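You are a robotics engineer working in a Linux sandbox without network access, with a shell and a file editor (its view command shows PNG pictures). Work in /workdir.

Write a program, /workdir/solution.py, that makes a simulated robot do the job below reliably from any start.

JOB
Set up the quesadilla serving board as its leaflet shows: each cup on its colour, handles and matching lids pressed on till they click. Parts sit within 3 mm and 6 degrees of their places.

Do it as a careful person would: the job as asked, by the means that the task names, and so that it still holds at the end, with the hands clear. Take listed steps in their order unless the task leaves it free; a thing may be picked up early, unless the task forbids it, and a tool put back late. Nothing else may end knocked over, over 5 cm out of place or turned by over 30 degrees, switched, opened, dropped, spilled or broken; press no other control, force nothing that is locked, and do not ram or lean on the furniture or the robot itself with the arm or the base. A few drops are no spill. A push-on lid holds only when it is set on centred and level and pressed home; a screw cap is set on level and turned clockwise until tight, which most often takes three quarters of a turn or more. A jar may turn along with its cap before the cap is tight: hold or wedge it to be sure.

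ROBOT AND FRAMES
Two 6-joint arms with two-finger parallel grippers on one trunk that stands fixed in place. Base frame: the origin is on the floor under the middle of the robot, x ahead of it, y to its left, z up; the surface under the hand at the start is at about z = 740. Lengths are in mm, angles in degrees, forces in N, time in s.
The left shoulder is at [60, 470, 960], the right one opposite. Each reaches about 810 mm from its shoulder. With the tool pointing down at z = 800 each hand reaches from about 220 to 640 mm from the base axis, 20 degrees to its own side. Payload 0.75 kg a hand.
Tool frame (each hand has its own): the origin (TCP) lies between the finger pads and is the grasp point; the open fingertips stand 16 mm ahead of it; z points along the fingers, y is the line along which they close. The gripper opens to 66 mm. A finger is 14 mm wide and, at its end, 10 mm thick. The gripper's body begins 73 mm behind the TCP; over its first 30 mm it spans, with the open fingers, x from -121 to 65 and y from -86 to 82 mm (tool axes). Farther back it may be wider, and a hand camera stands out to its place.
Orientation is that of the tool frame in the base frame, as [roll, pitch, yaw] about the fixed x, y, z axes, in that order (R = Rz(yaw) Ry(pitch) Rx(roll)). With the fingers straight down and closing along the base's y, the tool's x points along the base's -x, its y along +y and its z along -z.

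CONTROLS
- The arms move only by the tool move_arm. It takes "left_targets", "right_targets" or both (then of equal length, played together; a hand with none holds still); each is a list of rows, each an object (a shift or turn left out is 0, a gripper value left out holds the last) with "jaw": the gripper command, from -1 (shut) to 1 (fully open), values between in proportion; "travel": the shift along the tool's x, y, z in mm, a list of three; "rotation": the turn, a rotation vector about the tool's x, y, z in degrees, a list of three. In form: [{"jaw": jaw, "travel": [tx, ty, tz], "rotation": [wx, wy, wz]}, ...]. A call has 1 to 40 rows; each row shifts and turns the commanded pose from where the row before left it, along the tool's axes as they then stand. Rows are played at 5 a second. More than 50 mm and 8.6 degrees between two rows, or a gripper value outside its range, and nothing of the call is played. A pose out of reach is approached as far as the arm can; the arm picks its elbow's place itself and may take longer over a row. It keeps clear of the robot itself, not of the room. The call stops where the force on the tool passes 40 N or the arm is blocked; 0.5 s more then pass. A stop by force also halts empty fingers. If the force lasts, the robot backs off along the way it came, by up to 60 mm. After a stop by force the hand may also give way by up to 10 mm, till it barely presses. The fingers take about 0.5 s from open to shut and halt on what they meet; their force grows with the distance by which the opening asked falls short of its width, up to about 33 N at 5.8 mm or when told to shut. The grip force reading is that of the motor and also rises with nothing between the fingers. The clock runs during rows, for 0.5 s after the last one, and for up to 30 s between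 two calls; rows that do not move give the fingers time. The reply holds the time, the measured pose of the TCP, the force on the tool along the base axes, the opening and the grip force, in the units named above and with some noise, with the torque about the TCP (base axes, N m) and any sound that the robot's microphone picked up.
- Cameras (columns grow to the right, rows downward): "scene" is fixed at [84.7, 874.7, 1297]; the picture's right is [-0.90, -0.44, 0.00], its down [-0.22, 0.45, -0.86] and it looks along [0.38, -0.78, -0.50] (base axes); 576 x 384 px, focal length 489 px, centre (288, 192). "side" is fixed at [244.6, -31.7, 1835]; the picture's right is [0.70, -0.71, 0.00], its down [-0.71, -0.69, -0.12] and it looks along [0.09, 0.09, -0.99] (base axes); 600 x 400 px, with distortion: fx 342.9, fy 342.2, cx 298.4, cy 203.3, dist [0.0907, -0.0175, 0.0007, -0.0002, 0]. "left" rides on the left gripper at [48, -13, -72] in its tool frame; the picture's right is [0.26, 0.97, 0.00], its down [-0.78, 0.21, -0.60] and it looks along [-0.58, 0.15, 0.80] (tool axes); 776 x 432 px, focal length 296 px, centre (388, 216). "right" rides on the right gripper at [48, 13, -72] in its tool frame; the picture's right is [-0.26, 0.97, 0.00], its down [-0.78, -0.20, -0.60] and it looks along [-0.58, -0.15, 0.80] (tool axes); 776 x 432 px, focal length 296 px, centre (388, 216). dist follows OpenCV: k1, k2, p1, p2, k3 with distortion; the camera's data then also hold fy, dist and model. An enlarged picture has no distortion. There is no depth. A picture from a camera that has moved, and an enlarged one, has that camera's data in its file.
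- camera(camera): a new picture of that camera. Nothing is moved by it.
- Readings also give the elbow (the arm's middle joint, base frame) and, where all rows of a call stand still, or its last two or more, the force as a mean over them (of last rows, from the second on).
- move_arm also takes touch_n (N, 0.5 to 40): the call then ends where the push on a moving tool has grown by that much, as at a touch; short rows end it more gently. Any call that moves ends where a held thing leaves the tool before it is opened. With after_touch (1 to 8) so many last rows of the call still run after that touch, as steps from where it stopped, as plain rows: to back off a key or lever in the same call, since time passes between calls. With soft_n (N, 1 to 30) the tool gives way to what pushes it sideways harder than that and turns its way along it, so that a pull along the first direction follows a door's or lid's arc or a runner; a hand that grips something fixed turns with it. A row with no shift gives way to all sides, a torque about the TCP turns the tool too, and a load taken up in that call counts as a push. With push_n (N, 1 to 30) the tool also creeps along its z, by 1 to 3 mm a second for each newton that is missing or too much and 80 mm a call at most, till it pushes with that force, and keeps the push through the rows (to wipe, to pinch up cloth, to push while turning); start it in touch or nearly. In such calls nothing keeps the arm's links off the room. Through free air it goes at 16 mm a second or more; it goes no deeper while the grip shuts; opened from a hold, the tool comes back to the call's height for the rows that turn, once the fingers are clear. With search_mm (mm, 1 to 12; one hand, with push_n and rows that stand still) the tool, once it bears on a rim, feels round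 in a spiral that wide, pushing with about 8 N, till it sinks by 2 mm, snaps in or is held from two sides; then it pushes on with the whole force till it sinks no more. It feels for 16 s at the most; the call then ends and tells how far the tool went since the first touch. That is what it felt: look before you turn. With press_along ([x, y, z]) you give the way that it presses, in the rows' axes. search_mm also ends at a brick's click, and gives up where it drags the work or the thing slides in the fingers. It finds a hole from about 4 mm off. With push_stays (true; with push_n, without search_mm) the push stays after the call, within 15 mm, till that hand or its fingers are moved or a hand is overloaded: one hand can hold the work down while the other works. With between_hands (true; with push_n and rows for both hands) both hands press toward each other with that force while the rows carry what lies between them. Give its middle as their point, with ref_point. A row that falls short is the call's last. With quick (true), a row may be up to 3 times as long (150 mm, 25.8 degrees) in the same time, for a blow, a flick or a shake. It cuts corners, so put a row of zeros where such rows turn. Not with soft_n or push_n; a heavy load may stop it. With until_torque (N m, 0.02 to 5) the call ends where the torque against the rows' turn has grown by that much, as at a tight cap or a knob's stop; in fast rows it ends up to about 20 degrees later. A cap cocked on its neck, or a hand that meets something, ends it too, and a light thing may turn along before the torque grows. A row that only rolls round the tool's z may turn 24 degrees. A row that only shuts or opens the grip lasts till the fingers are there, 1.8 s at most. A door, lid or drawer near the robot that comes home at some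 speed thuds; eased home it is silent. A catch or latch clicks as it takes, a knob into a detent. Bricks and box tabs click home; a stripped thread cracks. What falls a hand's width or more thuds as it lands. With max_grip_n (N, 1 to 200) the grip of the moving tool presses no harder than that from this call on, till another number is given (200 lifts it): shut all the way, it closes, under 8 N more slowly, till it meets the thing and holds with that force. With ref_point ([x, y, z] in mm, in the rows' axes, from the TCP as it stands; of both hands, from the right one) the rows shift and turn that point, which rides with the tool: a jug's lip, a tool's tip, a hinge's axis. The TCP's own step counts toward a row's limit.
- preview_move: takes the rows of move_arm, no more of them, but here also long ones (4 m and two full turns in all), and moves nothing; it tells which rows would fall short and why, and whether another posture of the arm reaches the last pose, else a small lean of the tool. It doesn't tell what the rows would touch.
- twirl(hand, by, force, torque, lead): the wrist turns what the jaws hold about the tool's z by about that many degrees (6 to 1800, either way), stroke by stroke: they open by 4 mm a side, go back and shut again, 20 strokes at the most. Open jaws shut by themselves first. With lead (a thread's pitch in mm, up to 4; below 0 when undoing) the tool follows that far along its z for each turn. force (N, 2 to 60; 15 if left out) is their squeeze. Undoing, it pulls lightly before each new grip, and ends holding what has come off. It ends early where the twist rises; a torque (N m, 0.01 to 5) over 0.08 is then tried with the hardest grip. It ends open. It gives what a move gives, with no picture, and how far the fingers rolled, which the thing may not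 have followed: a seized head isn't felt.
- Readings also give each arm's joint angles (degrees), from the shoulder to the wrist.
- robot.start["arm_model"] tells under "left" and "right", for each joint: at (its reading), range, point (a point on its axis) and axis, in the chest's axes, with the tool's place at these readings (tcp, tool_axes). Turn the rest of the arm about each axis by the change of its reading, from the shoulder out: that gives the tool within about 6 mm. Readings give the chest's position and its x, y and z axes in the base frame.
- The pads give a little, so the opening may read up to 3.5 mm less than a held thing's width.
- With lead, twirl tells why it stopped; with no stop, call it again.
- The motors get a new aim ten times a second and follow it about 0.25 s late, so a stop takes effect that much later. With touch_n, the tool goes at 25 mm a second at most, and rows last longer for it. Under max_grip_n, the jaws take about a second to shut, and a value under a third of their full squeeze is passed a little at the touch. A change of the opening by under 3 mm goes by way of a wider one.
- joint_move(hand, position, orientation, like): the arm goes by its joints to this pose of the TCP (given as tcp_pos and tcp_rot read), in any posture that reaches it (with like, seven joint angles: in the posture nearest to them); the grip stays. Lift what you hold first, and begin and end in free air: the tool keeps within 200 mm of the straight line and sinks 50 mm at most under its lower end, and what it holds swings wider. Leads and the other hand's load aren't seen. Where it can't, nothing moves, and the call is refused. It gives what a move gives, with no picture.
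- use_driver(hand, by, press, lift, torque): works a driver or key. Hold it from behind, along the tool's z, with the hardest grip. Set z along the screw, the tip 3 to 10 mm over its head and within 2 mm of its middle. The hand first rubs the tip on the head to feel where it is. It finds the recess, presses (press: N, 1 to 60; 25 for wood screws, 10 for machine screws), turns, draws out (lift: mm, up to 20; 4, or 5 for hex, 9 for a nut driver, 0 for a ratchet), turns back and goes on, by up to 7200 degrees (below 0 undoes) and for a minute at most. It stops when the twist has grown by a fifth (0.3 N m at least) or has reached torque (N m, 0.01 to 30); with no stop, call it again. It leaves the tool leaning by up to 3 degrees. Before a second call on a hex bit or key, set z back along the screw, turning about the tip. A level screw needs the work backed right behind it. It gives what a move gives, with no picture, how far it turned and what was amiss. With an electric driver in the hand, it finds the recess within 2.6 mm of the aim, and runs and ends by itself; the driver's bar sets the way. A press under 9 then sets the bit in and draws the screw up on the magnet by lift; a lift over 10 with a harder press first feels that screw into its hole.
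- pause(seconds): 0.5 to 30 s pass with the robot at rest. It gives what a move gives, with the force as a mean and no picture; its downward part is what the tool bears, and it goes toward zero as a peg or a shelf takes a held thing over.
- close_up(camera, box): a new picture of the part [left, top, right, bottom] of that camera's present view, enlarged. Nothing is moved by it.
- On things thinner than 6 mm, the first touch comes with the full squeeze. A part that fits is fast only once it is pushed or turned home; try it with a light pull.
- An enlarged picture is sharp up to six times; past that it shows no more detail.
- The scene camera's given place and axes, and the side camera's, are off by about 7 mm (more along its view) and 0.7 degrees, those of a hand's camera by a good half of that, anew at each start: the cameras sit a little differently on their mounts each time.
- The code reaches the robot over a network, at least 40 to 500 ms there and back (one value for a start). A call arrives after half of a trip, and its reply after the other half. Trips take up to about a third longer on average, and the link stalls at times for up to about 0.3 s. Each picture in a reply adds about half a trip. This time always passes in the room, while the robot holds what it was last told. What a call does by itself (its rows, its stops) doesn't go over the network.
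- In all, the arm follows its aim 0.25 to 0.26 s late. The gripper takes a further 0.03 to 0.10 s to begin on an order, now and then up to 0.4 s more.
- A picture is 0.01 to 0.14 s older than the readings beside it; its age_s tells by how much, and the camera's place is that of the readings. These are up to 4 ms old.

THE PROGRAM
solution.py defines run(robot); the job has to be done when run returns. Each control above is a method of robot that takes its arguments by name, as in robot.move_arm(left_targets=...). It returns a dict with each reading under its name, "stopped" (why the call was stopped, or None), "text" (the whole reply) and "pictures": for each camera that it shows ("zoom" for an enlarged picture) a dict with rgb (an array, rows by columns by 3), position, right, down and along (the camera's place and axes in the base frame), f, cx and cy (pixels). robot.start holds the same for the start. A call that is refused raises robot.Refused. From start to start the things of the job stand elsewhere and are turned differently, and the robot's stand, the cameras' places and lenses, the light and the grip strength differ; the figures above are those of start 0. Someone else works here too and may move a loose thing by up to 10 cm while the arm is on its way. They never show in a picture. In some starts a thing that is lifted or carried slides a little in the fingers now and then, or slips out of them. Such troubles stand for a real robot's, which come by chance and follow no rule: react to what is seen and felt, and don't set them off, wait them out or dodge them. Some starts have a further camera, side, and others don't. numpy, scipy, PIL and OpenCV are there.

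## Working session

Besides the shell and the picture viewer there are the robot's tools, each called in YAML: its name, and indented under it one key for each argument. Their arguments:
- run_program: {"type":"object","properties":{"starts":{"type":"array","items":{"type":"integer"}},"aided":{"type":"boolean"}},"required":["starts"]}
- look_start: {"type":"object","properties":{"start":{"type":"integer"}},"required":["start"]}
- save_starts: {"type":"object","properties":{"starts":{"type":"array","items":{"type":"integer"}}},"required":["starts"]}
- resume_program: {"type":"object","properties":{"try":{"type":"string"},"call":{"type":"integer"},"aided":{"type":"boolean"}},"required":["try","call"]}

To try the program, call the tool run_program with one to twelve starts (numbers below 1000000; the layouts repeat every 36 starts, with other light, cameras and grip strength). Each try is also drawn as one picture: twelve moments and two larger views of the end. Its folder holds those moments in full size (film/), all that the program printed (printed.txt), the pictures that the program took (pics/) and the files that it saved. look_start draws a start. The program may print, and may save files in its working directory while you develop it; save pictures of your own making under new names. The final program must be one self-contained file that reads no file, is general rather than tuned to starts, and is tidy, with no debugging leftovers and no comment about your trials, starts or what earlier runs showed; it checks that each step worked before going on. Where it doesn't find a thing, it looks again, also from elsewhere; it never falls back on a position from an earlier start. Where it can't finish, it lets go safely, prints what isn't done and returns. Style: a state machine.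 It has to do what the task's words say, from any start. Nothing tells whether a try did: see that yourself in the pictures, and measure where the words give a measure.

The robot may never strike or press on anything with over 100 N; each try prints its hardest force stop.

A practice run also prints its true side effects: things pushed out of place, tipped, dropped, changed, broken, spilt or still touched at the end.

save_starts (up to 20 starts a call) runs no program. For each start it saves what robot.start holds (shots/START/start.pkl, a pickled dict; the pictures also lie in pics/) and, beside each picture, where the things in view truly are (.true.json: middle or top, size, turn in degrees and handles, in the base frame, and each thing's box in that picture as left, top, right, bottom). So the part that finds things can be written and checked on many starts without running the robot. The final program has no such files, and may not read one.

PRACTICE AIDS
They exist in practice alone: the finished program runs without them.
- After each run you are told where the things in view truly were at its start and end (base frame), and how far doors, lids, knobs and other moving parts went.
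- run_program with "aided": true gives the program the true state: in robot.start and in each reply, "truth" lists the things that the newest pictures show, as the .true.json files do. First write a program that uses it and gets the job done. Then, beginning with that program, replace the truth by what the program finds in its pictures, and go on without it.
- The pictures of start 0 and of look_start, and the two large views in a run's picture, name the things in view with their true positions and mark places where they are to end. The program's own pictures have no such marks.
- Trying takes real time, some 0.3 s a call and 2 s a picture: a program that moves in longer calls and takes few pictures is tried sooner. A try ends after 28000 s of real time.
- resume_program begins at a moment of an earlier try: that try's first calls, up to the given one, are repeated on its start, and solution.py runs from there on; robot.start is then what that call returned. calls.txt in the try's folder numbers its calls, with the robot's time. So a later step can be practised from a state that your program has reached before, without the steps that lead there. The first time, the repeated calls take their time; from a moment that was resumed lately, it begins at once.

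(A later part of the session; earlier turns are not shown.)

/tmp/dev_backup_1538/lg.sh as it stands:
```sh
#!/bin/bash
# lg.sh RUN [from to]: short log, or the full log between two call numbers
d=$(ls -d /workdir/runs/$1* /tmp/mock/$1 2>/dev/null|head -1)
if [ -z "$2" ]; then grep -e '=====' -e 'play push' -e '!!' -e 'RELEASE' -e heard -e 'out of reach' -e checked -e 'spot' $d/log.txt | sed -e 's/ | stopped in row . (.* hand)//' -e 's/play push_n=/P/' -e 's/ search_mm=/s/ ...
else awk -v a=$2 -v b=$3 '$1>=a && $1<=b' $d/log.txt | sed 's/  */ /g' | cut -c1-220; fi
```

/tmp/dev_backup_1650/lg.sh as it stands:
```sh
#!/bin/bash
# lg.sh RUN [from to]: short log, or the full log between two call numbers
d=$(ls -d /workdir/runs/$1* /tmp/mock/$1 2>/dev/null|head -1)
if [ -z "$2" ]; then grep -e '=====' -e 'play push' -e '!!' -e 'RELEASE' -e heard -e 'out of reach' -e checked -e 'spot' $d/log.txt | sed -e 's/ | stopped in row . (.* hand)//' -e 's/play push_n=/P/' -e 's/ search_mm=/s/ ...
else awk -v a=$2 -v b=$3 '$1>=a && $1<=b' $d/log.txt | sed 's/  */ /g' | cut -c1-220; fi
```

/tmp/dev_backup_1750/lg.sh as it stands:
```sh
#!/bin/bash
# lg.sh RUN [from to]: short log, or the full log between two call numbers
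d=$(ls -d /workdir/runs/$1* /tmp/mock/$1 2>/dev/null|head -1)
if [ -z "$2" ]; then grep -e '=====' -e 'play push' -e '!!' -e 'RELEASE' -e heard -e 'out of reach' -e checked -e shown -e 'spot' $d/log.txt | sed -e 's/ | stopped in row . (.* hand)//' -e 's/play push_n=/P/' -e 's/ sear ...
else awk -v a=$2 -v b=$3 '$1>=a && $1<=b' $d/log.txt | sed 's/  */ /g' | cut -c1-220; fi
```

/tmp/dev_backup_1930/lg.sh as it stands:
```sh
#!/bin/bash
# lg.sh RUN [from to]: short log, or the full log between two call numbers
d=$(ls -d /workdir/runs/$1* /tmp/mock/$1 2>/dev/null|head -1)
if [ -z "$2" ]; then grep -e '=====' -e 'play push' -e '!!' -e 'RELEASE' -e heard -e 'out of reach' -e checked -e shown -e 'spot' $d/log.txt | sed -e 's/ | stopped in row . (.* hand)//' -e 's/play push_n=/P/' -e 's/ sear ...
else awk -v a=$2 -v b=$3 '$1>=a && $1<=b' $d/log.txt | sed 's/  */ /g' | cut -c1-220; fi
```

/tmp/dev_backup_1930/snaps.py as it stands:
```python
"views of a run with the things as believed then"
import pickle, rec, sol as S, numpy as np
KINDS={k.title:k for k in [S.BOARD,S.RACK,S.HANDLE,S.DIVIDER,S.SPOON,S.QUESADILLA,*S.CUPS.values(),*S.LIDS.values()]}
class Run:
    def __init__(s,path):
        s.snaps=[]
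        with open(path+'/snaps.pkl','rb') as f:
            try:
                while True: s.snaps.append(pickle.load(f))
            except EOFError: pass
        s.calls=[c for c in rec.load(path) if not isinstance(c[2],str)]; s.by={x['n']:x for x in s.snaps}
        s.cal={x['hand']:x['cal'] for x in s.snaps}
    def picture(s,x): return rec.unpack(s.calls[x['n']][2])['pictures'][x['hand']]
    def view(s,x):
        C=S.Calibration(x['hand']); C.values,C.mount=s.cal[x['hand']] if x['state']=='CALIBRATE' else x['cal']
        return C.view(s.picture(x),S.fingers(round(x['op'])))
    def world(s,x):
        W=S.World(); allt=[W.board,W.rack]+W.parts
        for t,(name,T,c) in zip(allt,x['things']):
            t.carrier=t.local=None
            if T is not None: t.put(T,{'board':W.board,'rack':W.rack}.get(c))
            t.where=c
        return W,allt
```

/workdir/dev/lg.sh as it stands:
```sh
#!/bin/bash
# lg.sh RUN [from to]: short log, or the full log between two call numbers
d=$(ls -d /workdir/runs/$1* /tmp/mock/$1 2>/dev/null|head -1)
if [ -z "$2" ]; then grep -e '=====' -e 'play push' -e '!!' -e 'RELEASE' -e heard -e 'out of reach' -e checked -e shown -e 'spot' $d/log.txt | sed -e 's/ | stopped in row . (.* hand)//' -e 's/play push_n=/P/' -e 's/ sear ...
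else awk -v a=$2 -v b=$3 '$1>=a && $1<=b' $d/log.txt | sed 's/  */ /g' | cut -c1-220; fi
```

run_program:
  starts: [10,12,18,19,11,8]
  aided: true

```text
start 10: the program ran to its end; ended at 1235 s after 662 calls; force stops 0; side effects: none; picture: runs/021_start10/film.png
truly, at the start (base frame, mm): serving board middle [399.0, -68.0, 757.0], turned -90.0 degrees; divider middle [383.0, 246.0, 769.0], turned -94.0 degrees; divider middle [381.0, 216.0, 769.0], turned -94.0 degrees; divider middle [379.0, 186.0, 769.0], turned -94.0 degrees; divider middle [377.0, 156.0, 769.0], turned -94.0 degrees; divider middle [375.0, 126.0, 769.0], turned -94.0 degrees; dip spoon middle [302.0, 241.0, 786.0], turned -94.0 degrees; dip spoon middle [299.0, 191.0, 786.0], turned -94.0 degrees; dip spoon middle [296.0, 141.0, 786.0], turned -94.0 degrees; toasted quesadilla middle [534.0, 286.0, 766.0], turned 97.0 degrees; toasted quesadilla middle [589.0, 178.0, 770.0], turned -88.0 degrees; toasted quesadilla middle [590.0, 144.0, 770.0], turned -88.0 degrees; toasted quesadilla middle [591.0, 110.0, 770.0], turned -88.0 degrees; salsa cup middle [385.0, -282.0, 757.0], turned 98.0 degrees; sour cream cup middle [678.0, -366.0, 757.0], turned 177.0 degrees; guacamole cup middle [301.0, -335.0, 757.0], turned -107.0 degrees
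truly, at the end (base frame, mm): serving board middle [399.0, -69.0, 757.0], turned -90.0 degrees; divider middle [399.0, -73.0, 775.0], turned 90.0 degrees; divider middle [399.0, -44.0, 775.0], turned 90.0 degrees; divider middle [399.0, -15.0, 775.0], turned 90.0 degrees; divider middle [399.0, 14.0, 775.0], turned -90.0 degrees; divider middle [399.0, 44.0, 775.0], turned -90.0 degrees; dip spoon middle [337.0, -174.0, 790.0], turned -89.0 degrees; dip spoon middle [399.0, -173.0, 790.0], turned -89.0 degrees; dip spoon middle [463.0, -173.0, 790.0], turned -91.0 degrees; toasted quesadilla middle [397.0, -58.0, 790.0], turned 90.0 degrees; toasted quesadilla middle [398.0, -29.0, 790.0], turned -90.0 degrees; toasted quesadilla middle [399.0, 0.0, 790.0], turned -90.0 degrees; toasted quesadilla middle [397.0, 28.0, 790.0], turned -90.0 degrees; salsa cup middle [337.0, -122.0, 772.0], turned 113.0 degrees; sour cream cup middle [400.0, -122.0, 772.0], turned -49.0 degrees; guacamole cup middle [462.0, -122.0, 772.0], turned -96.0 degrees
662 662 calls 1031

start 12: the program ran to its end; ended at 1627 s after 957 calls; force stops 0; side effects: none; picture: runs/021_start12/film.png
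truly, at the start (base frame, mm): serving board middle [388.0, -94.0, 757.0], turned -90.0 degrees; divider middle [429.0, 242.0, 769.0], turned -107.0 degrees; divider middle [420.0, 213.0, 769.0], turned -107.0 degrees; divider middle [412.0, 184.0, 769.0], turned -107.0 degrees; divider middle [403.0, 156.0, 769.0], turned -107.0 degrees; divider middle [395.0, 127.0, 769.0], turned -107.0 degrees; dip spoon middle [349.0, 255.0, 786.0], turned -107.0 degrees; dip spoon middle [335.0, 207.0, 786.0], turned -107.0 degrees; dip spoon middle [321.0, 159.0, 786.0], turned -107.0 degrees; toasted quesadilla middle [685.0, 160.0, 766.0], turned -11.0 degrees; toasted quesadilla middle [550.0, 202.0, 770.0], turned -90.0 degrees; toasted quesadilla middle [625.0, -70.0, 766.0], turned -172.0 degrees; toasted quesadilla middle [550.0, 134.0, 770.0], turned -90.0 degrees; salsa cup middle [418.0, -302.0, 757.0], turned 90.0 degrees; sour cream cup middle [525.0, -307.0, 757.0], turned 88.0 degrees; guacamole cup middle [309.0, -297.0, 757.0], turned 88.0 degrees
truly, at the end (base frame, mm): serving board middle [388.0, -94.0, 757.0], turned -89.0 degrees; divider middle [389.0, -97.0, 775.0], turned 91.0 degrees; divider middle [388.0, -69.0, 775.0], turned 91.0 degrees; divider middle [388.0, -40.0, 775.0], turned 90.0 degrees; divider middle [388.0, -10.0, 775.0], turned 90.0 degrees; divider middle [388.0, 18.0, 775.0], turned -89.0 degrees; dip spoon middle [390.0, -199.0, 790.0], turned -91.0 degrees; dip spoon middle [326.0, -199.0, 790.0], turned -89.0 degrees; dip spoon middle [452.0, -198.0, 790.0], turned -90.0 degrees; toasted quesadilla middle [685.0, 160.0, 766.0], turned -11.0 degrees; toasted quesadilla middle [388.0, -84.0, 790.0], turned 91.0 degrees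; toasted quesadilla middle [388.0, 6.0, 790.0], turned 91.0 degrees; toasted quesadilla middle [387.0, -53.0, 790.0], turned -90.0 degrees; salsa cup middle [326.0, -147.0, 772.0], turned 89.0 degrees; sour cream cup middle [389.0, -148.0, 772.0], turned 33.0 degrees; guacamole cup middle [452.0, -147.0, 772.0], turned 88.0 degrees
695 ALIGN: the quesadilla seems to have moved in the fingers
817 APPROACH: the quesadilla is not where it was
956 Not done: a quesadilla is not in its place.
957 957 calls 1364

start 18: the program ran to its end; ended at 1176 s after 734 calls; force stops 0; side effects: none; picture: runs/021_start18/film.png
truly, at the start (base frame, mm): serving board middle [389.0, -28.0, 757.0], turned -89.0 degrees; divider middle [397.0, 292.0, 769.0], turned -91.0 degrees; divider middle [397.0, 262.0, 769.0], turned -91.0 degrees; divider middle [396.0, 232.0, 769.0], turned -91.0 degrees; divider middle [396.0, 202.0, 769.0], turned -91.0 degrees; divider middle [395.0, 172.0, 769.0], turned -91.0 degrees; dip spoon middle [317.0, 283.0, 786.0], turned -91.0 degrees; dip spoon middle [316.0, 233.0, 786.0], turned -91.0 degrees; dip spoon middle [316.0, 183.0, 786.0], turned -91.0 degrees; toasted quesadilla middle [646.0, 179.0, 766.0], turned 175.0 degrees; toasted quesadilla middle [558.0, 90.0, 766.0], turned 13.0 degrees; toasted quesadilla middle [563.0, 228.0, 770.0], turned -87.0 degrees; toasted quesadilla middle [618.0, -92.0, 766.0], turned 17.0 degrees; salsa cup middle [367.0, -331.0, 757.0], turned -175.0 degrees; sour cream cup middle [608.0, -428.0, 757.0], turned -23.0 degrees; guacamole cup middle [395.0, -250.0, 757.0], turned 68.0 degrees
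truly, at the end (base frame, mm): serving board middle [389.0, -28.0, 757.0], turned -89.0 degrees; divider middle [389.0, -32.0, 775.0], turned 91.0 degrees; divider middle [388.0, 55.0, 775.0], turned -89.0 degrees; divider middle [387.0, 84.0, 775.0], turned -89.0 degrees; divider middle [388.0, 26.0, 775.0], turned -89.0 degrees; divider middle [388.0, -4.0, 775.0], turned -89.0 degrees; dip spoon middle [391.0, -133.0, 790.0], turned -88.0 degrees; dip spoon middle [328.0, -134.0, 790.0], turned -86.0 degrees; dip spoon middle [454.0, -131.0, 790.0], turned -89.0 degrees; toasted quesadilla middle [387.0, 69.0, 790.0], turned -88.0 degrees; toasted quesadilla middle [387.0, 12.0, 790.0], turned 90.0 degrees; toasted quesadilla middle [387.0, -18.0, 790.0], turned -90.0 degrees; toasted quesadilla middle [388.0, 41.0, 790.0], turned -89.0 degrees; salsa cup middle [327.0, -82.0, 772.0], turned -136.0 degrees; sour cream cup middle [389.0, -82.0, 772.0], turned -22.0 degrees; guacamole cup middle [454.0, -80.0, 772.0], turned 25.0 degrees
280 ALIGN: the right arm did not get there: stopped in row 7 (right hand): the held thing left the tool; the commanded pose is now the measured one
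573 ALIGN: the quesadilla seems to have moved in the fingers
734 734 calls 1027

start 19: the program ran to its end; ended at 1738 s after 1016 calls; force stops 0; side effects: none; picture: runs/021_start19/film.png
truly, at the start (base frame, mm): serving board middle [434.0, -129.0, 757.0], turned -90.0 degrees; divider middle [447.0, 195.0, 769.0], turned -90.0 degrees; divider middle [447.0, 165.0, 769.0], turned -90.0 degrees; divider middle [447.0, 135.0, 769.0], turned -90.0 degrees; divider middle [447.0, 105.0, 769.0], turned -90.0 degrees; divider middle [447.0, 75.0, 769.0], turned -90.0 degrees; dip spoon middle [367.0, 185.0, 786.0], turned -90.0 degrees; dip spoon middle [367.0, 135.0, 786.0], turned -90.0 degrees; dip spoon middle [367.0, 85.0, 786.0], turned -90.0 degrees; toasted quesadilla middle [606.0, 196.0, 770.0], turned -90.0 degrees; toasted quesadilla middle [519.0, 189.0, 766.0], turned 1.0 degrees; toasted quesadilla middle [317.0, 150.0, 766.0], turned -10.0 degrees; toasted quesadilla middle [628.0, -86.0, 766.0], turned 95.0 degrees; salsa cup middle [667.0, -326.0, 757.0], turned 107.0 degrees; sour cream cup middle [390.0, -419.0, 757.0], turned 18.0 degrees; guacamole cup middle [353.0, -507.0, 757.0], turned 27.0 degrees
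truly, at the end (base frame, mm): serving board middle [435.0, -130.0, 757.0], turned -89.0 degrees; divider middle [435.0, -133.0, 775.0], turned 91.0 degrees; divider middle [435.0, -104.0, 775.0], turned 91.0 degrees; divider middle [435.0, -76.0, 775.0], turned 91.0 degrees; divider middle [434.0, -18.0, 775.0], turned -89.0 degrees; divider middle [434.0, -47.0, 775.0], turned -89.0 degrees; dip spoon middle [373.0, -235.0, 790.0], turned -92.0 degrees; dip spoon middle [436.0, -234.0, 790.0], turned -91.0 degrees; dip spoon middle [499.0, -234.0, 790.0], turned -90.0 degrees; toasted quesadilla middle [434.0, -32.0, 790.0], turned 91.0 degrees; toasted quesadilla middle [435.0, -119.0, 790.0], turned -89.0 degrees; toasted quesadilla middle [434.0, -91.0, 790.0], turned -89.0 degrees; toasted quesadilla middle [432.0, -61.0, 790.0], turned 91.0 degrees; salsa cup middle [373.0, -184.0, 772.0], turned -163.0 degrees; sour cream cup middle [436.0, -183.0, 772.0], turned 46.0 degrees; guacamole cup middle [500.0, -183.0, 772.0], turned 58.0 degrees
382 ALIGN: the green cup seems to have moved in the fingers
528 ALIGN: the spoon seems to have moved in the fingers
1016 1016 calls 1555

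start 11: the program ran to its end; ended at 1507 s after 744 calls; force stops 0; side effects: none; picture: runs/021_start11/film.png
truly, at the start (base frame, mm): serving board middle [379.0, 26.0, 757.0], turned -92.0 degrees; divider middle [393.0, 347.0, 769.0], turned -89.0 degrees; divider middle [394.0, 317.0, 769.0], turned -89.0 degrees; divider middle [394.0, 287.0, 769.0], turned -89.0 degrees; divider middle [395.0, 257.0, 769.0], turned -89.0 degrees; divider middle [395.0, 227.0, 769.0], turned -89.0 degrees; dip spoon middle [313.0, 335.0, 786.0], turned -89.0 degrees; dip spoon middle [314.0, 285.0, 786.0], turned -89.0 degrees; dip spoon middle [315.0, 235.0, 786.0], turned -89.0 degrees; toasted quesadilla middle [590.0, 129.0, 766.0], turned 163.0 degrees; toasted quesadilla middle [544.0, 139.0, 766.0], turned -2.0 degrees; toasted quesadilla middle [477.0, 312.0, 766.0], turned -175.0 degrees; toasted quesadilla middle [641.0, 280.0, 766.0], turned -7.0 degrees; salsa cup middle [681.0, -189.0, 757.0], turned -114.0 degrees; sour cream cup middle [562.0, -254.0, 757.0], turned -4.0 degrees; guacamole cup middle [321.0, -221.0, 757.0], turned -166.0 degrees
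truly, at the end (base frame, mm): serving board middle [379.0, 26.0, 757.0], turned -92.0 degrees; divider middle [380.0, 51.0, 775.0], turned -92.0 degrees; divider middle [381.0, 81.0, 775.0], turned -92.0 degrees; divider middle [381.0, 110.0, 775.0], turned -92.0 degrees; divider middle [383.0, 139.0, 775.0], turned -92.0 degrees; divider middle [380.0, 23.0, 775.0], turned -91.0 degrees; dip spoon middle [439.0, -80.0, 790.0], turned -91.0 degrees; dip spoon middle [314.0, -76.0, 790.0], turned -91.0 degrees; dip spoon middle [377.0, -79.0, 790.0], turned -92.0 degrees; toasted quesadilla middle [381.0, 123.0, 790.0], turned -92.0 degrees; toasted quesadilla middle [381.0, 66.0, 790.0], turned 88.0 degrees; toasted quesadilla middle [379.0, 37.0, 790.0], turned -92.0 degrees; toasted quesadilla middle [382.0, 95.0, 790.0], turned 88.0 degrees; salsa cup middle [774.0, -153.0, 757.0], turned -117.0 degrees; sour cream cup middle [378.0, -26.0, 772.0], turned 25.0 degrees; guacamole cup middle [441.0, -28.0, 772.0], turned 119.0 degrees
273 GRASP: the right arm did not get there: stopped in row 6 (right hand): the held thing left the tool; the commanded pose is now the measured one
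285 APPROACH: the red cup is not where it was
294 CHOOSE: no way found to bring a red cup to its place
295 CHOOSE: no way found to bring a red cup to its place
296 CHOOSE: no way found to bring a red cup to its place
297 CHOOSE: no way found to bring a red cup to its place
298 CHOOSE: no way found to bring a red cup to its place
299 CHOOSE: no way found to bring a red cup to its place
338 GRASP: the right arm did not get there: stopped in row 6 (right hand): the held thing left the tool; the commanded pose is now the measured one
539 GRASP: the left arm did not get there: stopped in row 6 (left hand): the held thing left the tool; the commanded pose is now the measured one
743 Not done: a red cup is not in its place.
743 Not done: a red lid is not in its place.
744 744 calls 1189

start 8: the program ran to its end; ended at 1329 s after 784 calls; force stops 0; side effects: none; picture: runs/021_start8/film.png
truly, at the start (base frame, mm): serving board middle [424.0, 83.0, 757.0], turned -88.0 degrees; divider middle [448.0, 414.0, 769.0], turned -91.0 degrees; divider middle [447.0, 384.0, 769.0], turned -91.0 degrees; divider middle [447.0, 354.0, 769.0], turned -91.0 degrees; divider middle [447.0, 324.0, 769.0], turned -91.0 degrees; divider middle [446.0, 294.0, 769.0], turned -91.0 degrees; dip spoon middle [367.0, 405.0, 786.0], turned -91.0 degrees; dip spoon middle [367.0, 355.0, 786.0], turned -91.0 degrees; dip spoon middle [367.0, 305.0, 786.0], turned -91.0 degrees; toasted quesadilla middle [598.0, 438.0, 766.0], turned 93.0 degrees; toasted quesadilla middle [685.0, 321.0, 766.0], turned -12.0 degrees; toasted quesadilla middle [600.0, 318.0, 770.0], turned -90.0 degrees; toasted quesadilla middle [600.0, 284.0, 770.0], turned -90.0 degrees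; salsa cup middle [502.0, -141.0, 757.0], turned -126.0 degrees; sour cream cup middle [654.0, 78.0, 757.0], turned 120.0 degrees; guacamole cup middle [373.0, -135.0, 757.0], turned 174.0 degrees
truly, at the end (base frame, mm): serving board middle [424.0, 83.0, 757.0], turned -88.0 degrees; divider middle [425.0, 79.0, 775.0], turned -88.0 degrees; divider middle [424.0, 107.0, 775.0], turned -88.0 degrees; divider middle [423.0, 137.0, 775.0], turned -88.0 degrees; divider middle [421.0, 166.0, 775.0], turned -88.0 degrees; divider middle [421.0, 195.0, 775.0], turned -88.0 degrees; dip spoon middle [427.0, -22.0, 790.0], turned -87.0 degrees; dip spoon middle [491.0, -20.0, 790.0], turned -88.0 degrees; dip spoon middle [364.0, -25.0, 790.0], turned -88.0 degrees; toasted quesadilla middle [423.0, 94.0, 790.0], turned 92.0 degrees; toasted quesadilla middle [422.0, 179.0, 790.0], turned -88.0 degrees; toasted quesadilla middle [422.0, 124.0, 790.0], turned -89.0 degrees; toasted quesadilla middle [421.0, 153.0, 790.0], turned -89.0 degrees; salsa cup middle [363.0, 27.0, 772.0], turned -97.0 degrees; sour cream cup middle [427.0, 29.0, 772.0], turned 125.0 degrees; guacamole cup middle [489.0, 31.0, 772.0], turned -124.0 degrees
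299 ALIGN: the white cup seems to have moved in the fingers
324 INSERT: the white cup does not go down into its place
511 ALIGN: the spoon seems to have moved in the fingers
784 784 calls 1185
```

```bash
awk 'NR%20==1' /tmp/mem.log | cut -c1-160; cd /workdir/dev; for s in 10 12 18 19 11 8; do echo "## $s"; bash lg.sh 021_start$s | grep -e quesadilla | grep -v spot | cut -c1-120; done
```

```text
19:04:15 Mem: 3987 385 3547 13 307 3602 0.43 0.38 0.80 3/124 15286 17116 13864 4232 3900 3384 2532
19:09:15 Mem: 3987 2138 1563 13 542 1848 0.36 0.50 0.73 2/146 15519 361792 361572 361144 338332 335000 334640
19:14:16 Mem: 3987 2143 1494 13 609 1843 0.31 0.34 0.60 2/143 15699 361900 361668 361208 338520 335060 334720
19:19:16 Mem: 3987 2138 1450 13 662 1848 0.25 0.36 0.54 3/145 15881 362000 361840 361536 338644 336668 334816
19:24:16 Mem: 3987 1576 1998 13 678 2410 0.32 0.31 0.46 1/142 16066 363052 362164 340204 336580 20612 17116
19:29:17 Mem: 3987 1003 2647 13 603 2983 0.26 0.34 0.43 2/130 16283 363576 363112 17116 15912 15824 15748
19:34:17 Mem: 3987 410 3457 13 385 3576 0.06 0.16 0.33 2/122 16474 17116 15924 14804 4244 3924 3384
## 10
496 ===== quesadilla from [529.4 288.5 741.5] to [-10.5 0.0] left cost 8.4 lean 24 open 25
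514 shown quesadilla [ 4.2 0.3 -7.0 0.2 -0.7 0.3]
534 checked quesadilla [-1.0 0.2 -0.2 0.1 -0.0 -0.3] ok TRUE [-2.0 0.5 0.1] yaw 0 tilt 0
534 ===== quesadilla from [590.1 182.7 741.1] to [-39.5 0.0] left cost 5.0 lean 16 open 25
551 shown quesadilla [ 0.0 -0.1 1.9 0.0 0.1 0.2]
571 checked quesadilla [-0.1 -0.1 -0.2 -0.0 0.0 0.2] ok TRUE [-1.0 0.5 0.1] yaw 0 tilt 0
571 ===== quesadilla from [594.3 147.4 742.5] to [-68.5 0.0] left cost 5.9 lean 16 open 20
589 shown quesadilla [ 0.3 0.1 1.4 0.2 -0.3 0.2]
609 checked quesadilla [ 0.8 0.2 -0.1 -0.3 0.0 0.0] ok TRUE [0.0 0.5 0.1] yaw 0 tilt 0
609 ===== quesadilla from [590.8 113.8 741.9] to [-97.5 0.0] left cost 5.5 lean 24 open 25
626 shown quesadilla [-0.0 0.1 1.0 0.2 -0.2 0.2]
650 checked quesadilla [-0.9 -1.3 -0.2 -0.0 -0.0 -0.5] ok TRUE [-2.0 -0.5 0.1] yaw 0 tilt 0
661 checked quesadilla [-1.7 -1.1 -0.1 0.5 -0.0 -0.5] ok TRUE [-2.0 -0.5 0.1] yaw 0 tilt 0
661 checked quesadilla [ 0.5 0.2 -0.1 0.0 -0.0 -0.1] ok TRUE [0.0 0.5 0.1] yaw 0 tilt 0
661 checked quesadilla [-0.3 -0.4 -0.3 -0.0 -0.0 -0.3] ok TRUE [-1.0 0.5 0.1] yaw 0 tilt 0
661 checked quesadilla [-0.7 0.2 -0.3 0.1 -0.0 -0.5] ok TRUE [-2.0 0.5 0.1] yaw 0 tilt 0
## 12
669 ===== quesadilla from [551.8 204.0 741.7] to [-85.0 -72.0] RELAY left cost 0.1 lean 8 open 25
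691 shown quesadilla [-1.0 -0.0 0.4 0.3 -0.2 0.1]
695 !! ALIGN: the quesadilla seems to have moved in the fingers
705 shown quesadilla [ 1.1 -0.0 -5.0 -0.0 -2.0 0.0]
722 checked quesadilla [-0.1 -0.3 -0.2 -0.3 -0.0 0.2] - TRUE [ 1.0 -1.0 0.1] yaw -89 tilt 0
722 ===== quesadilla from [316.7 -7.9 764.1] to [-10.5 0.0] right cost 2.8 lean 0 open 25
742 shown quesadilla [-1.1 0.6 -3.2 0.4 4.3 0.1]
761 checked quesadilla [-0.3 0.7 -0.4 0.0 0.0 0.1] ok TRUE [ 0.0 -0.5 0.1] yaw 1 tilt 0
761 ===== quesadilla from [553.8 133.9 741.8] to [-39.5 0.0] left cost 6.7 lean 32 open 25
781 shown quesadilla [-1.4 0.3 0.4 0.2 -0.4 0.2]
803 checked quesadilla [-0.1 1.0 -0.2 0.0 -0.0 -0.2] ok TRUE [-1.0 1.5 0.1] yaw 0 tilt 0
815 ===== quesadilla from [402.4 429.4 743.6] to [-68.5 0.0] left cost 5.6 lean 16 open 25
817 !! APPROACH: the quesadilla is not where it was
824 ===== quesadilla from [625.7 -68.6 740.9] to [-97.5 0.0] right cost 15.6 lean 48 open 47
844 shown quesadilla [ 0.9 -0.4 0.9 -0.2 -1.6 -0.2]
865 checked quesadilla [ 0.9 0.9 -0.1 -0.1 0.0 -0.1] ok TRUE [-1.0 2.5 0.1] yaw 1 tilt 0
915 checked quesadilla [ 0.8 1.3 -0.2 -0.5 0.0 -0.0] ok TRUE [-1.0 2.5 0.1] yaw 1 tilt 0
915 checked quesadilla [-0.6 0.7 -0.3 0.2 -0.0 -0.7] ok TRUE [-1.0 1.5 0.1] yaw 0 tilt 0
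915 checked quesadilla [-0.5 0.7 -0.6 0.2 0.0 0.5] ok TRUE [ 0.0 -0.5 0.1] yaw 1 tilt 0
956 checked quesadilla [ 0.8 1.4 -0.3 -0.5 0.0 0.1] ok TRUE [1.7 2.5 0.1] yaw 0 tilt 0
956 checked quesadilla [-0.7 0.8 -0.5 0.2 -0.0 -0.6] ok TRUE [-0.3 1.5 0.1] yaw -1 tilt 0
956 checked quesadilla [-0.6 1.1 -0.8 0.4 0.0 0.1] ok TRUE [ 0.2 -0.5 0.1] yaw 0 tilt 0
956 !! Not done: a quesadilla is not in its place.
## 18
552 ===== quesadilla from [558.4 227.9 742.0] to [-10.5 0.0] left cost 2.7 lean 8 open 25
569 shown quesadilla [-1.5 -0.1 1.9 0.1 -0.2 0.3]
573 !! ALIGN: the quesadilla seems to have moved in the fingers
583 shown quesadilla [ 1.4 -0.1 -6.1 0.1 -2.0 -0.1]
603 checked quesadilla [-1.3 1.0 -0.3 0.3 0.0 0.1] ok TRUE [-1.8 -0.5 0.1] yaw -1 tilt 0
603 ===== quesadilla from [553.7 90.5 740.2] to [-39.5 0.0] left cost 5.4 lean 24 open 25
620 shown quesadilla [-3.3 -0.2 -0.5 -0.3 0.5 0.3]
641 checked quesadilla [ 0.1 -1.1 -0.4 -0.2 -0.0 -0.2] ok TRUE [-1.3 0.5 0.1] yaw -1 tilt 0
641 ===== quesadilla from [642.3 178.9 740.4] to [-97.5 0.0] left cost 9.6 lean 32 open 39
659 shown quesadilla [ 0.9 -0.1 -0.0 0.2 0.2 -0.2]
683 checked quesadilla [-0.8 0.0 -0.4 0.1 -0.0 0.7] ok TRUE [-0.3 -0.5 0.1] yaw 1 tilt 0
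683 ===== quesadilla from [613.3 -91.1 740.6] to [-68.5 0.0] right cost 15.1 lean 32 open 47
704 shown quesadilla [ 1.9 -0.1 -0.7 0.2 -0.4 0.3]
725 checked quesadilla [ 1.5 0.0 -0.1 -0.1 -0.0 -0.2] ok TRUE [0.2 0.5 0.1] yaw 0 tilt 0
733 checked quesadilla [-0.2 0.3 -0.4 0.2 0.0 1.1] ok TRUE [-0.3 -0.5 0.1] yaw 1 tilt 0
733 checked quesadilla [ 1.6 0.1 -0.3 -0.2 0.0 -0.2] ok TRUE [0.2 0.5 0.1] yaw 0 tilt 0
733 checked quesadilla [ 0.2 -0.1 -0.5 0.0 -0.0 -1.0] ok TRUE [-1.3 0.5 0.1] yaw -1 tilt 0
733 checked quesadilla [-1.6 -0.4 -0.5 -0.1 0.0 -0.5] ok TRUE [-1.8 -0.5 0.1] yaw -1 tilt 0
## 19
733 ===== quesadilla from [521.1 190.1 741.4] to [-85.0 -72.0] RELAY left cost 0.7 lean 16 open 25
753 shown quesadilla [-0.3 -0.2 1.4 -0.2 -1.7 0.1]
770 checked quesadilla [ 1.7 0.0 -0.2 0.1 0.0 0.2] - TRUE [-2.3 0.5 0.1] yaw -90 tilt 0
770 ===== quesadilla from [364.9 -42.9 764.0] to [-10.5 0.0] right cost 2.7 lean 0 open 25
790 shown quesadilla [ 0.7 -0.6 -0.1 -0.3 -1.0 0.1]
809 checked quesadilla [-0.3 -0.0 -0.4 -0.2 -0.0 0.3] ok TRUE [0.2 0.5 0.1] yaw 0 tilt 0
809 ===== quesadilla from [318.9 151.8 742.2] to [-85.0 -72.0] RELAY left cost 0.8 lean 16 open 25
831 shown quesadilla [-2.1 -0.3 -0.3 -0.4 -1.2 0.1]
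850 checked quesadilla [ 1.6 0.7 -0.2 -0.2 -0.0 -0.2] - TRUE [-2.3 -0.5 0.1] yaw 89 tilt 0
850 ===== quesadilla from [363.6 -43.2 764.2] to [-39.5 0.0] right cost 3.1 lean 0 open 25
870 shown quesadilla [ 0.1 -0.3 0.1 -0.2 -0.5 -0.0]
890 checked quesadilla [-0.4 -0.7 -0.4 -0.1 -0.0 0.4] ok TRUE [-0.3 -0.5 0.1] yaw 0 tilt 0
890 ===== quesadilla from [609.9 199.8 741.8] to [-85.0 -72.0] RELAY left cost 0.9 lean 24 open 25
910 shown quesadilla [-5.9 0.4 3.1 0.4 -0.3 0.3]
932 checked quesadilla [-0.8 0.3 -0.2 0.1 -0.0 0.1] - TRUE [-1.2 1.5 0.1] yaw 89 tilt 0
932 ===== quesadilla from [365.9 -43.7 764.2] to [-97.5 0.0] right cost 3.7 lean 8 open 25
952 shown quesadilla [ 0.9 -0.2 -0.2 -0.3 0.3 0.1]
971 checked quesadilla [-1.4 0.0 -0.2 0.1 -0.0 -0.4] ok TRUE [0.7 0.5 0.1] yaw 0 tilt 0
971 ===== quesadilla from [631.7 -84.1 741.3] to [-68.5 0.0] right cost 9.9 lean 48 open 25
988 shown quesadilla [ 4.7 -0.4 0.8 -0.2 -0.5 -0.1]
1007 checked quesadilla [-1.2 -0.3 -0.3 -0.2 -0.0 -0.1] ok TRUE [-1.8 0.5 0.1] yaw 0 tilt 0
1015 checked quesadilla [-1.4 -0.2 -0.2 0.3 -0.0 -0.4] ok TRUE [0.7 0.5 0.1] yaw 0 tilt 0
1015 checked quesadilla [-1.1 -0.2 -0.5 -0.3 -0.0 -0.5] ok TRUE [-1.8 0.5 0.1] yaw 0 tilt 0
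1015 checked quesadilla [-0.2 -0.8 -0.7 -0.1 0.0 0.4] ok TRUE [-0.3 -0.5 0.1] yaw 0 tilt 0
1015 checked quesadilla [-0.3 0.2 -0.6 -0.1 0.0 0.4] ok TRUE [0.2 0.5 0.1] yaw 0 tilt 0
## 11
529 ===== quesadilla from [482.1 312.3 741.8] to [-10.5 0.0] left cost 0.4 lean 0 open 25
549 ===== quesadilla from [483.6 313.4 741.8] to [-10.5 0.0] left cost 0.4 lean 0 open 25
566 shown quesadilla [-0.3 0.4 1.4 -0.0 1.1 -0.0]
585 checked quesadilla [ 0.2 -0.7 -0.1 -0.0 -0.0 0.2] ok TRUE [-0.4 0.5 0.1] yaw 0 tilt 0
585 ===== quesadilla from [553.0 139.5 739.7] to [-39.5 0.0] left cost 5.1 lean 16 open 25
602 shown quesadilla [-0.5 -0.1 0.7 -0.2 0.7 0.3]
621 checked quesadilla [-1.2 -0.9 -0.3 0.0 -0.0 -0.2] ok TRUE [0.6 0.5 0.1] yaw 0 tilt 0
621 ===== quesadilla from [647.7 279.1 740.6] to [-68.5 0.0] left cost 10.3 lean 24 open 39
638 shown quesadilla [ 2.7 -0.2 2.4 -0.3 1.0 0.4]
657 checked quesadilla [-0.0 -0.1 -0.1 -0.0 -0.0 -0.7] - TRUE [-1.4 0.5 0.1] yaw 0 tilt 0
657 ===== quesadilla from [387.6 123.7 764.6] to [-68.5 0.0] left cost 4.8 lean 0 open 25
674 shown quesadilla [-1.4 0.3 0.5 0.1 1.6 0.2]
696 checked quesadilla [-1.3 -0.4 -0.4 -0.0 0.0 0.0] ok TRUE [0.6 0.6 0.1] yaw 0 tilt 0
696 ===== quesadilla from [597.2 129.3 740.0] to [-97.5 0.0] left cost 10.1 lean 32 open 39
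714 shown quesadilla [ 0.9 0.1 1.5 0.2 -0.0 0.1]
735 checked quesadilla [ 0.3 0.5 -0.3 0.1 -0.0 0.0] ok TRUE [-1.4 -0.5 0.1] yaw 0 tilt 0
743 checked quesadilla [ 1.5 0.3 -0.3 -0.3 -0.0 0.3] ok TRUE [-1.4 -0.5 0.1] yaw 0 tilt 0
743 checked quesadilla [-1.9 -0.0 -0.7 0.1 -0.0 -0.1] ok TRUE [0.6 0.6 0.1] yaw 0 tilt 0
743 checked quesadilla [-1.4 -1.1 -0.6 -0.1 0.0 -0.3] ok TRUE [0.6 0.5 0.1] yaw 0 tilt 0
743 checked quesadilla [ 1.3 -0.9 -0.3 -0.0 -0.0 -0.3] ok TRUE [-0.4 0.5 0.1] yaw 0 tilt 0
## 8
625 ===== quesadilla from [596.6 435.1 742.0] to [-10.5 0.0] left cost 1.3 lean 0 open 25
642 shown quesadilla [ 0.9 -0.0 0.5 0.4 0.0 0.2]
661 checked quesadilla [-0.2 0.4 -0.4 0.1 0.0 0.3] ok TRUE [-0.6 0.5 0.1] yaw 0 tilt 0
661 ===== quesadilla from [599.9 316.6 741.3] to [-39.5 0.0] left cost 3.8 lean 8 open 25
678 shown quesadilla [-1.8 -0.2 2.5 0.2 0.2 0.3]
702 checked quesadilla [-0.5 1.4 -0.3 -0.2 -0.0 -0.5] ok TRUE [-0.6 1.5 0.1] yaw -1 tilt 0
702 ===== quesadilla from [600.6 281.9 741.8] to [-68.5 0.0] left cost 1.5 lean 8 open 25
719 shown quesadilla [-2.5 -0.5 3.2 -0.1 0.4 0.2]
738 checked quesadilla [-0.7 0.8 -0.3 0.1 0.0 -0.5] ok TRUE [-0.6 1.6 0.1] yaw -1 tilt 0
738 ===== quesadilla from [684.6 318.0 740.7] to [-97.5 0.0] left cost 14.9 lean 32 open 47
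756 shown quesadilla [-1.7 0.0 -0.2 0.1 -1.0 0.1]
775 checked quesadilla [ 0.7 -1.4 -0.3 -0.0 -0.0 -0.0] ok TRUE [ 1.4 -1.5 0.1] yaw 0 tilt 0
783 checked quesadilla [-0.3 -1.4 -0.5 0.2 0.0 0.2] ok TRUE [ 1.4 -1.5 0.1] yaw 0 tilt 0
783 checked quesadilla [-0.7 1.1 -0.4 0.2 -0.0 -0.4] ok TRUE [-0.6 1.6 0.1] yaw -1 tilt 0
783 checked quesadilla [-0.7 1.8 -0.5 -0.0 -0.0 -0.6] ok TRUE [-0.6 1.5 0.1] yaw -1 tilt 0
783 checked quesadilla [-0.6 0.6 -0.5 0.0 -0.0 0.1] ok TRUE [-0.6 0.5 0.1] yaw 0 tilt 0
```

```bash
cd /workdir/dev; bash lg.sh 021_start11 262 300 | cut -c1-170; python - <<'E'
import snaps
R=snaps.Run('/workdir/runs/021_start11')
for x in R.snaps:
    if 255<x['n']<310 and x['truth']:
        T=x['truth']; T=T['things'] if isinstance(T,dict) else T
        print(x['n'],[(t['name'],t['centre'],t['yaw'],t.get('tilt')) for t in T if 'salsa' in t['name']])
E
bash lg.sh 021_start12 | grep 'spot ques' | cut -c1-150 | head -40
```

```text
262 move r 1 [ 340.8 -500.7 1029.5] err [0.6 0.1 0.6] 0.2 Fz -2.4 op 66.1 
264 move r 16 [ 658.0 -207.6 836.0] err [ 0.4 0.9 -1.1] 0.2 Fz 2.3 op 66.1 
265 fit 80 red cup sup 0.75 seen 128 share 1.00 d [ 0.3 0.6 1.6 0.1 -0.1 -0.0] at [ 688.9 -189.3 741.6]
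266 move r 3 [ 676.0 -196.8 807.4] err [-0.4 -0.1 -0.1] 0.2 Fz 1.7 op 66.1 
267 fit 81 red cup sup 0.68 seen 124 share 1.00 d [-0.1 -0.2 1.8 0.1 -0.1 0.0] at [ 688.8 -189.5 741.8]
267 -- GRASP
268 move r 3 [ 681.5 -193.7 797.9] err [-0.6 -0.6 -0.2] 0.1 Fz 2.2 op 66.1 
269 move r 4 [ 686.0 -191.2 784.8] err [-2.6 -1.1 -0.3] 0.4 Fz 2.3 op 66.1 
270 move r 3 [ 686.0 -191.2 779.8] err [ 0.5 0.6 -0.6] 0.3 Fz 2.3 op 66.1 
271 play max_grip_n=20 [ 686.5 -190.3 779.2] op 51.1 grip 18.4 F [1.3 0.5 2.2] 
272 move r 3 [ 686.5 -190.3 787.2] err [-0.5 1.0 -3.0] 0.5 Fz -4.7 op 51.1 
273 move r 5 [ 686.5 -190.3 824.2] err [-0.2 -2.6 -3.6] 1.0 Fz 0.0 op 10.1 stopped in row 6 (right hand): the held thing left the tool
273 !! GRASP: the right arm did not get there: stopped in row 6 (right hand): the held thing left the tool; the commanded pose is now the measured one
273 -- RECOVER
275 play max_grip_n=200.0 [ 686.1 -192.0 820.5] op 7.8 grip 0.1 F [-4.2 -1.0 -0.5] 
276 move r 3 [ 686.1 -192.0 828.5] err [-0.7 -1.1 -0.0] 0.3 Fz -4.2 op 7.8 
277 move r 5 [ 686.1 -192.0 860.5] err [ 1.1 -0.0 4.0] 0.4 Fz -3.7 op 7.8 
277 -- SEARCH
278 move r 1 [ 687.2 -192.0 865.6] err [ 0.8 -0.3 2.4] 0.3 Fz -3.3 op 7.8 
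280 move r 14 [ 599.5 -227.4 971.1] err [-1.1 1.4 1.0] 0.1 Fz 0.5 op 65.9 
282 move r 20 [ 625.4 -239.8 977.2] err [-0.1 0.1 -1.7] 0.3 Fz 3.1 op 65.9 
283 fit 82 red cup sup 0.00 seen 0 share 0.00 d [0.0 0.0 0.0 0.0 0.0 0.0] at [320.0 -25.8 756.5]
283 spot red cup 0.83(690,-192,0) 0.77(690,-192,0) 0.68(690,-193,0) 0.66(690,-192,0) 0.54(690,-192,0) 0.30(690,-192,0) 0.15(736,-37,0)
283 ===== red cup from [ 690.7 -192.4 740.2] to [ 54.0 -63.0] right cost 3.8 lean 40 open 66
284 move r 14 [ 660.1 -210.1 836.5] err [-0.1 -0.7 1.1] 0.1 Fz 1.6 op 65.9 
285 fit 83 red cup sup 0.12 seen 128 share 1.00 d [ 3.3 2.5 0.2 0.0 -0.0 -0.0] at [ 694.1 -189.8 740.2]
285 !! APPROACH: the red cup is not where it was
285 -- RECOVER
287 move r 3 [ 659.3 -210.4 844.8] err [-2.2 -0.2 -3.2] 0.6 Fz -3.2 op 65.9 
288 move r 5 [ 659.3 -210.4 876.8] err [ 0.9 -0.7 -1.9] 0.2 Fz -2.7 op 65.9 
288 -- SEARCH
289 move r 1 [ 660.2 -211.1 874.9] err [1.3 0.1 2.8] 0.2 Fz -2.2 op 65.9 
291 move r 14 [ 602.6 -228.2 971.1] err [-2.4 0.3 2.1] 0.1 Fz -2.8 op 65.9 
293 move r 20 [ 617.2 -245.7 972.9] err [ 0.4 -0.8 -2.3] 0.2 Fz 1.7 op 65.9 
294 spot red cup 0.75(782,-151,0) 0.65(781,-151,0) 0.32(765,-158,0) 0.15(733,-54,0) 0.14(735,-36,0) 0.13(735,-29,0) 0.13(711,-25,0)
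294 !! CHOOSE: no way found to bring a red cup to its place
294 -- RECOVER
295 !! CHOOSE: no way found to bring a red cup to its place
295 -- RECOVER
296 !! CHOOSE: no way found to bring a red cup to its place
296 -- RECOVER
297 !! CHOOSE: no way found to bring a red cup to its place
297 -- RECOVER
298 !! CHOOSE: no way found to bring a red cup to its place
298 -- RECOVER
299 !! CHOOSE: no way found to bring a red cup to its place
299 -- RECOVER
300 ===== white cup from [ 567.3 -254.7 740.2] to [54.0 0.0] right cost 0.1 lean 8 open 66
258 [('salsa cup', [681.0, -189.0, 757.0], -114.0, 0)]
265 [('salsa cup', [681.0, -189.0, 757.0], -114.0, 0)]
267 [('salsa cup', [681.0, -189.0, 757.0], -114.0, 0)]
281 [('salsa cup', [684.0, -194.0, 757.0], -111.0, 0)]
283 [('salsa cup', [684.0, -194.0, 757.0], -111.0, 0)]
285 [('salsa cup', [774.0, -153.0, 757.0], -117.0, 0)]
292 [('salsa cup', [774.0, -153.0, 757.0], -117.0, 0)]
294 [('salsa cup', [774.0, -153.0, 757.0], -117.0, 0)]
304 [('salsa cup', [774.0, -153.0, 757.0], -117.0, 0)]
306 [('salsa cup', [774.0, -153.0, 757.0], -117.0, 0)]
52 spot quesadilla 0.65(551,203,0) 0.61(553,133,0) 0.45(533,204,0) 0.44(625,-65,99) 0.40(530,134,-3) 0.40(684,164,80) 0.31(682,175,95)
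56 spot quesadilla 0.37(689,163,78) 0.33(627,-78,92) 0.33(624,-63,103) 0.32(689,193,92) 0.30(684,151,71) 0.29(678,130,66) 0.28(623,-98,70)
63 spot quesadilla 0.46(621,-45,99) 0.46(619,-30,100) 0.46(624,-60,98) 0.45(613,2,100) 0.42(607,34,101) 0.41(684,166,81) 0.33(692,-21,124)
70 spot quesadilla 0.41(627,-77,92) 0.35(685,151,74) 0.34(627,-69,97) 0.29(688,191,91) 0.28(678,129,66) 0.26(622,-100,68) 0.24(612,-43,130)
77 spot quesadilla 0.45(619,-33,98) 0.44(619,-29,99) 0.44(624,-61,98) 0.42(612,9,100) 0.41(684,166,82) 0.35(607,33,101) 0.33(692,-22,123)
807 spot quesadilla 0.53(625,-68,99) 0.48(627,-69,99) 0.24(615,-44,121) 0.20(603,-28,133) 0.19(214,-205,89) 0.15(218,-251,-2) 0.12(250,-250,8)
811 spot quesadilla 0.35(684,167,87) 0.31(684,159,75) 0.28(666,189,161) 0.24(684,-35,156) 0.24(678,-54,8) 0.24(691,-15,127) 0.23(732,-157,112)
815 spot quesadilla 0.54(402,429,89) 0.43(402,387,89) 0.18(388,351,85) 0.15(200,-79,0) 0.11(363,442,178) 0.10(375,340,56) 0.09(383,395,58)
824 spot quesadilla 0.28(373,626,91) 0.26(206,638,89) 0.25(431,643,89) 0.25(206,654,89) 0.24(373,595,91) 0.23(509,458,88) 0.23(205,583,89)
869 spot quesadilla 
873 spot quesadilla 0.37(686,155,72) 0.32(686,169,87) 0.28(677,130,61) 0.24(733,-123,155) 0.21(723,-163,163) 0.17(684,-46,20) 0.13(670,172,18)
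877 spot quesadilla 0.32(209,-413,89) 0.19(209,-444,89) 0.19(244,-393,89) 0.08(246,-430,2) 0.07(226,-389,64) 0.06(226,-373,60)
881 spot quesadilla 0.23(766,-271,2) 0.23(699,-37,65) 0.22(725,-140,84) 0.19(711,-287,177) 0.19(768,-289,1) 0.19(703,-252,0) 0.16(687,-46,27)
885 spot quesadilla 0.30(244,-523,89) 0.20(244,-493,89) 0.17(216,-500,89) 0.15(216,-476,89) 0.12(195,-522,99) 0.11(197,-550,104) 0.10(220,-552,119)
889 spot quesadilla 0.31(723,-136,85) 0.24(718,-249,97) 0.23(725,-295,95) 0.22(763,-239,9) 0.19(707,-269,13) 0.18(760,-151,113) 0.18(740,-259,59)
893 spot quesadilla 0.20(244,-622,89) 0.17(188,-627,89) 0.12(260,-563,89) 0.12(246,-685,144) 0.12(200,-660,173) 0.11(247,-653,30) 0.10(234,-644,60)
897 spot quesadilla 0.21(686,-313,21) 0.21(771,-290,5) 0.20(745,-283,37) 0.18(710,-276,2) 0.17(718,-336,95) 0.13(743,-298,148) 0.13(716,-310,41)
904 spot quesadilla 0.48(403,433,89) 0.23(389,395,93) 0.18(389,351,85) 0.14(200,-81,5) 0.12(372,400,118) 0.11(363,440,172) 0.08(377,329,57)
```

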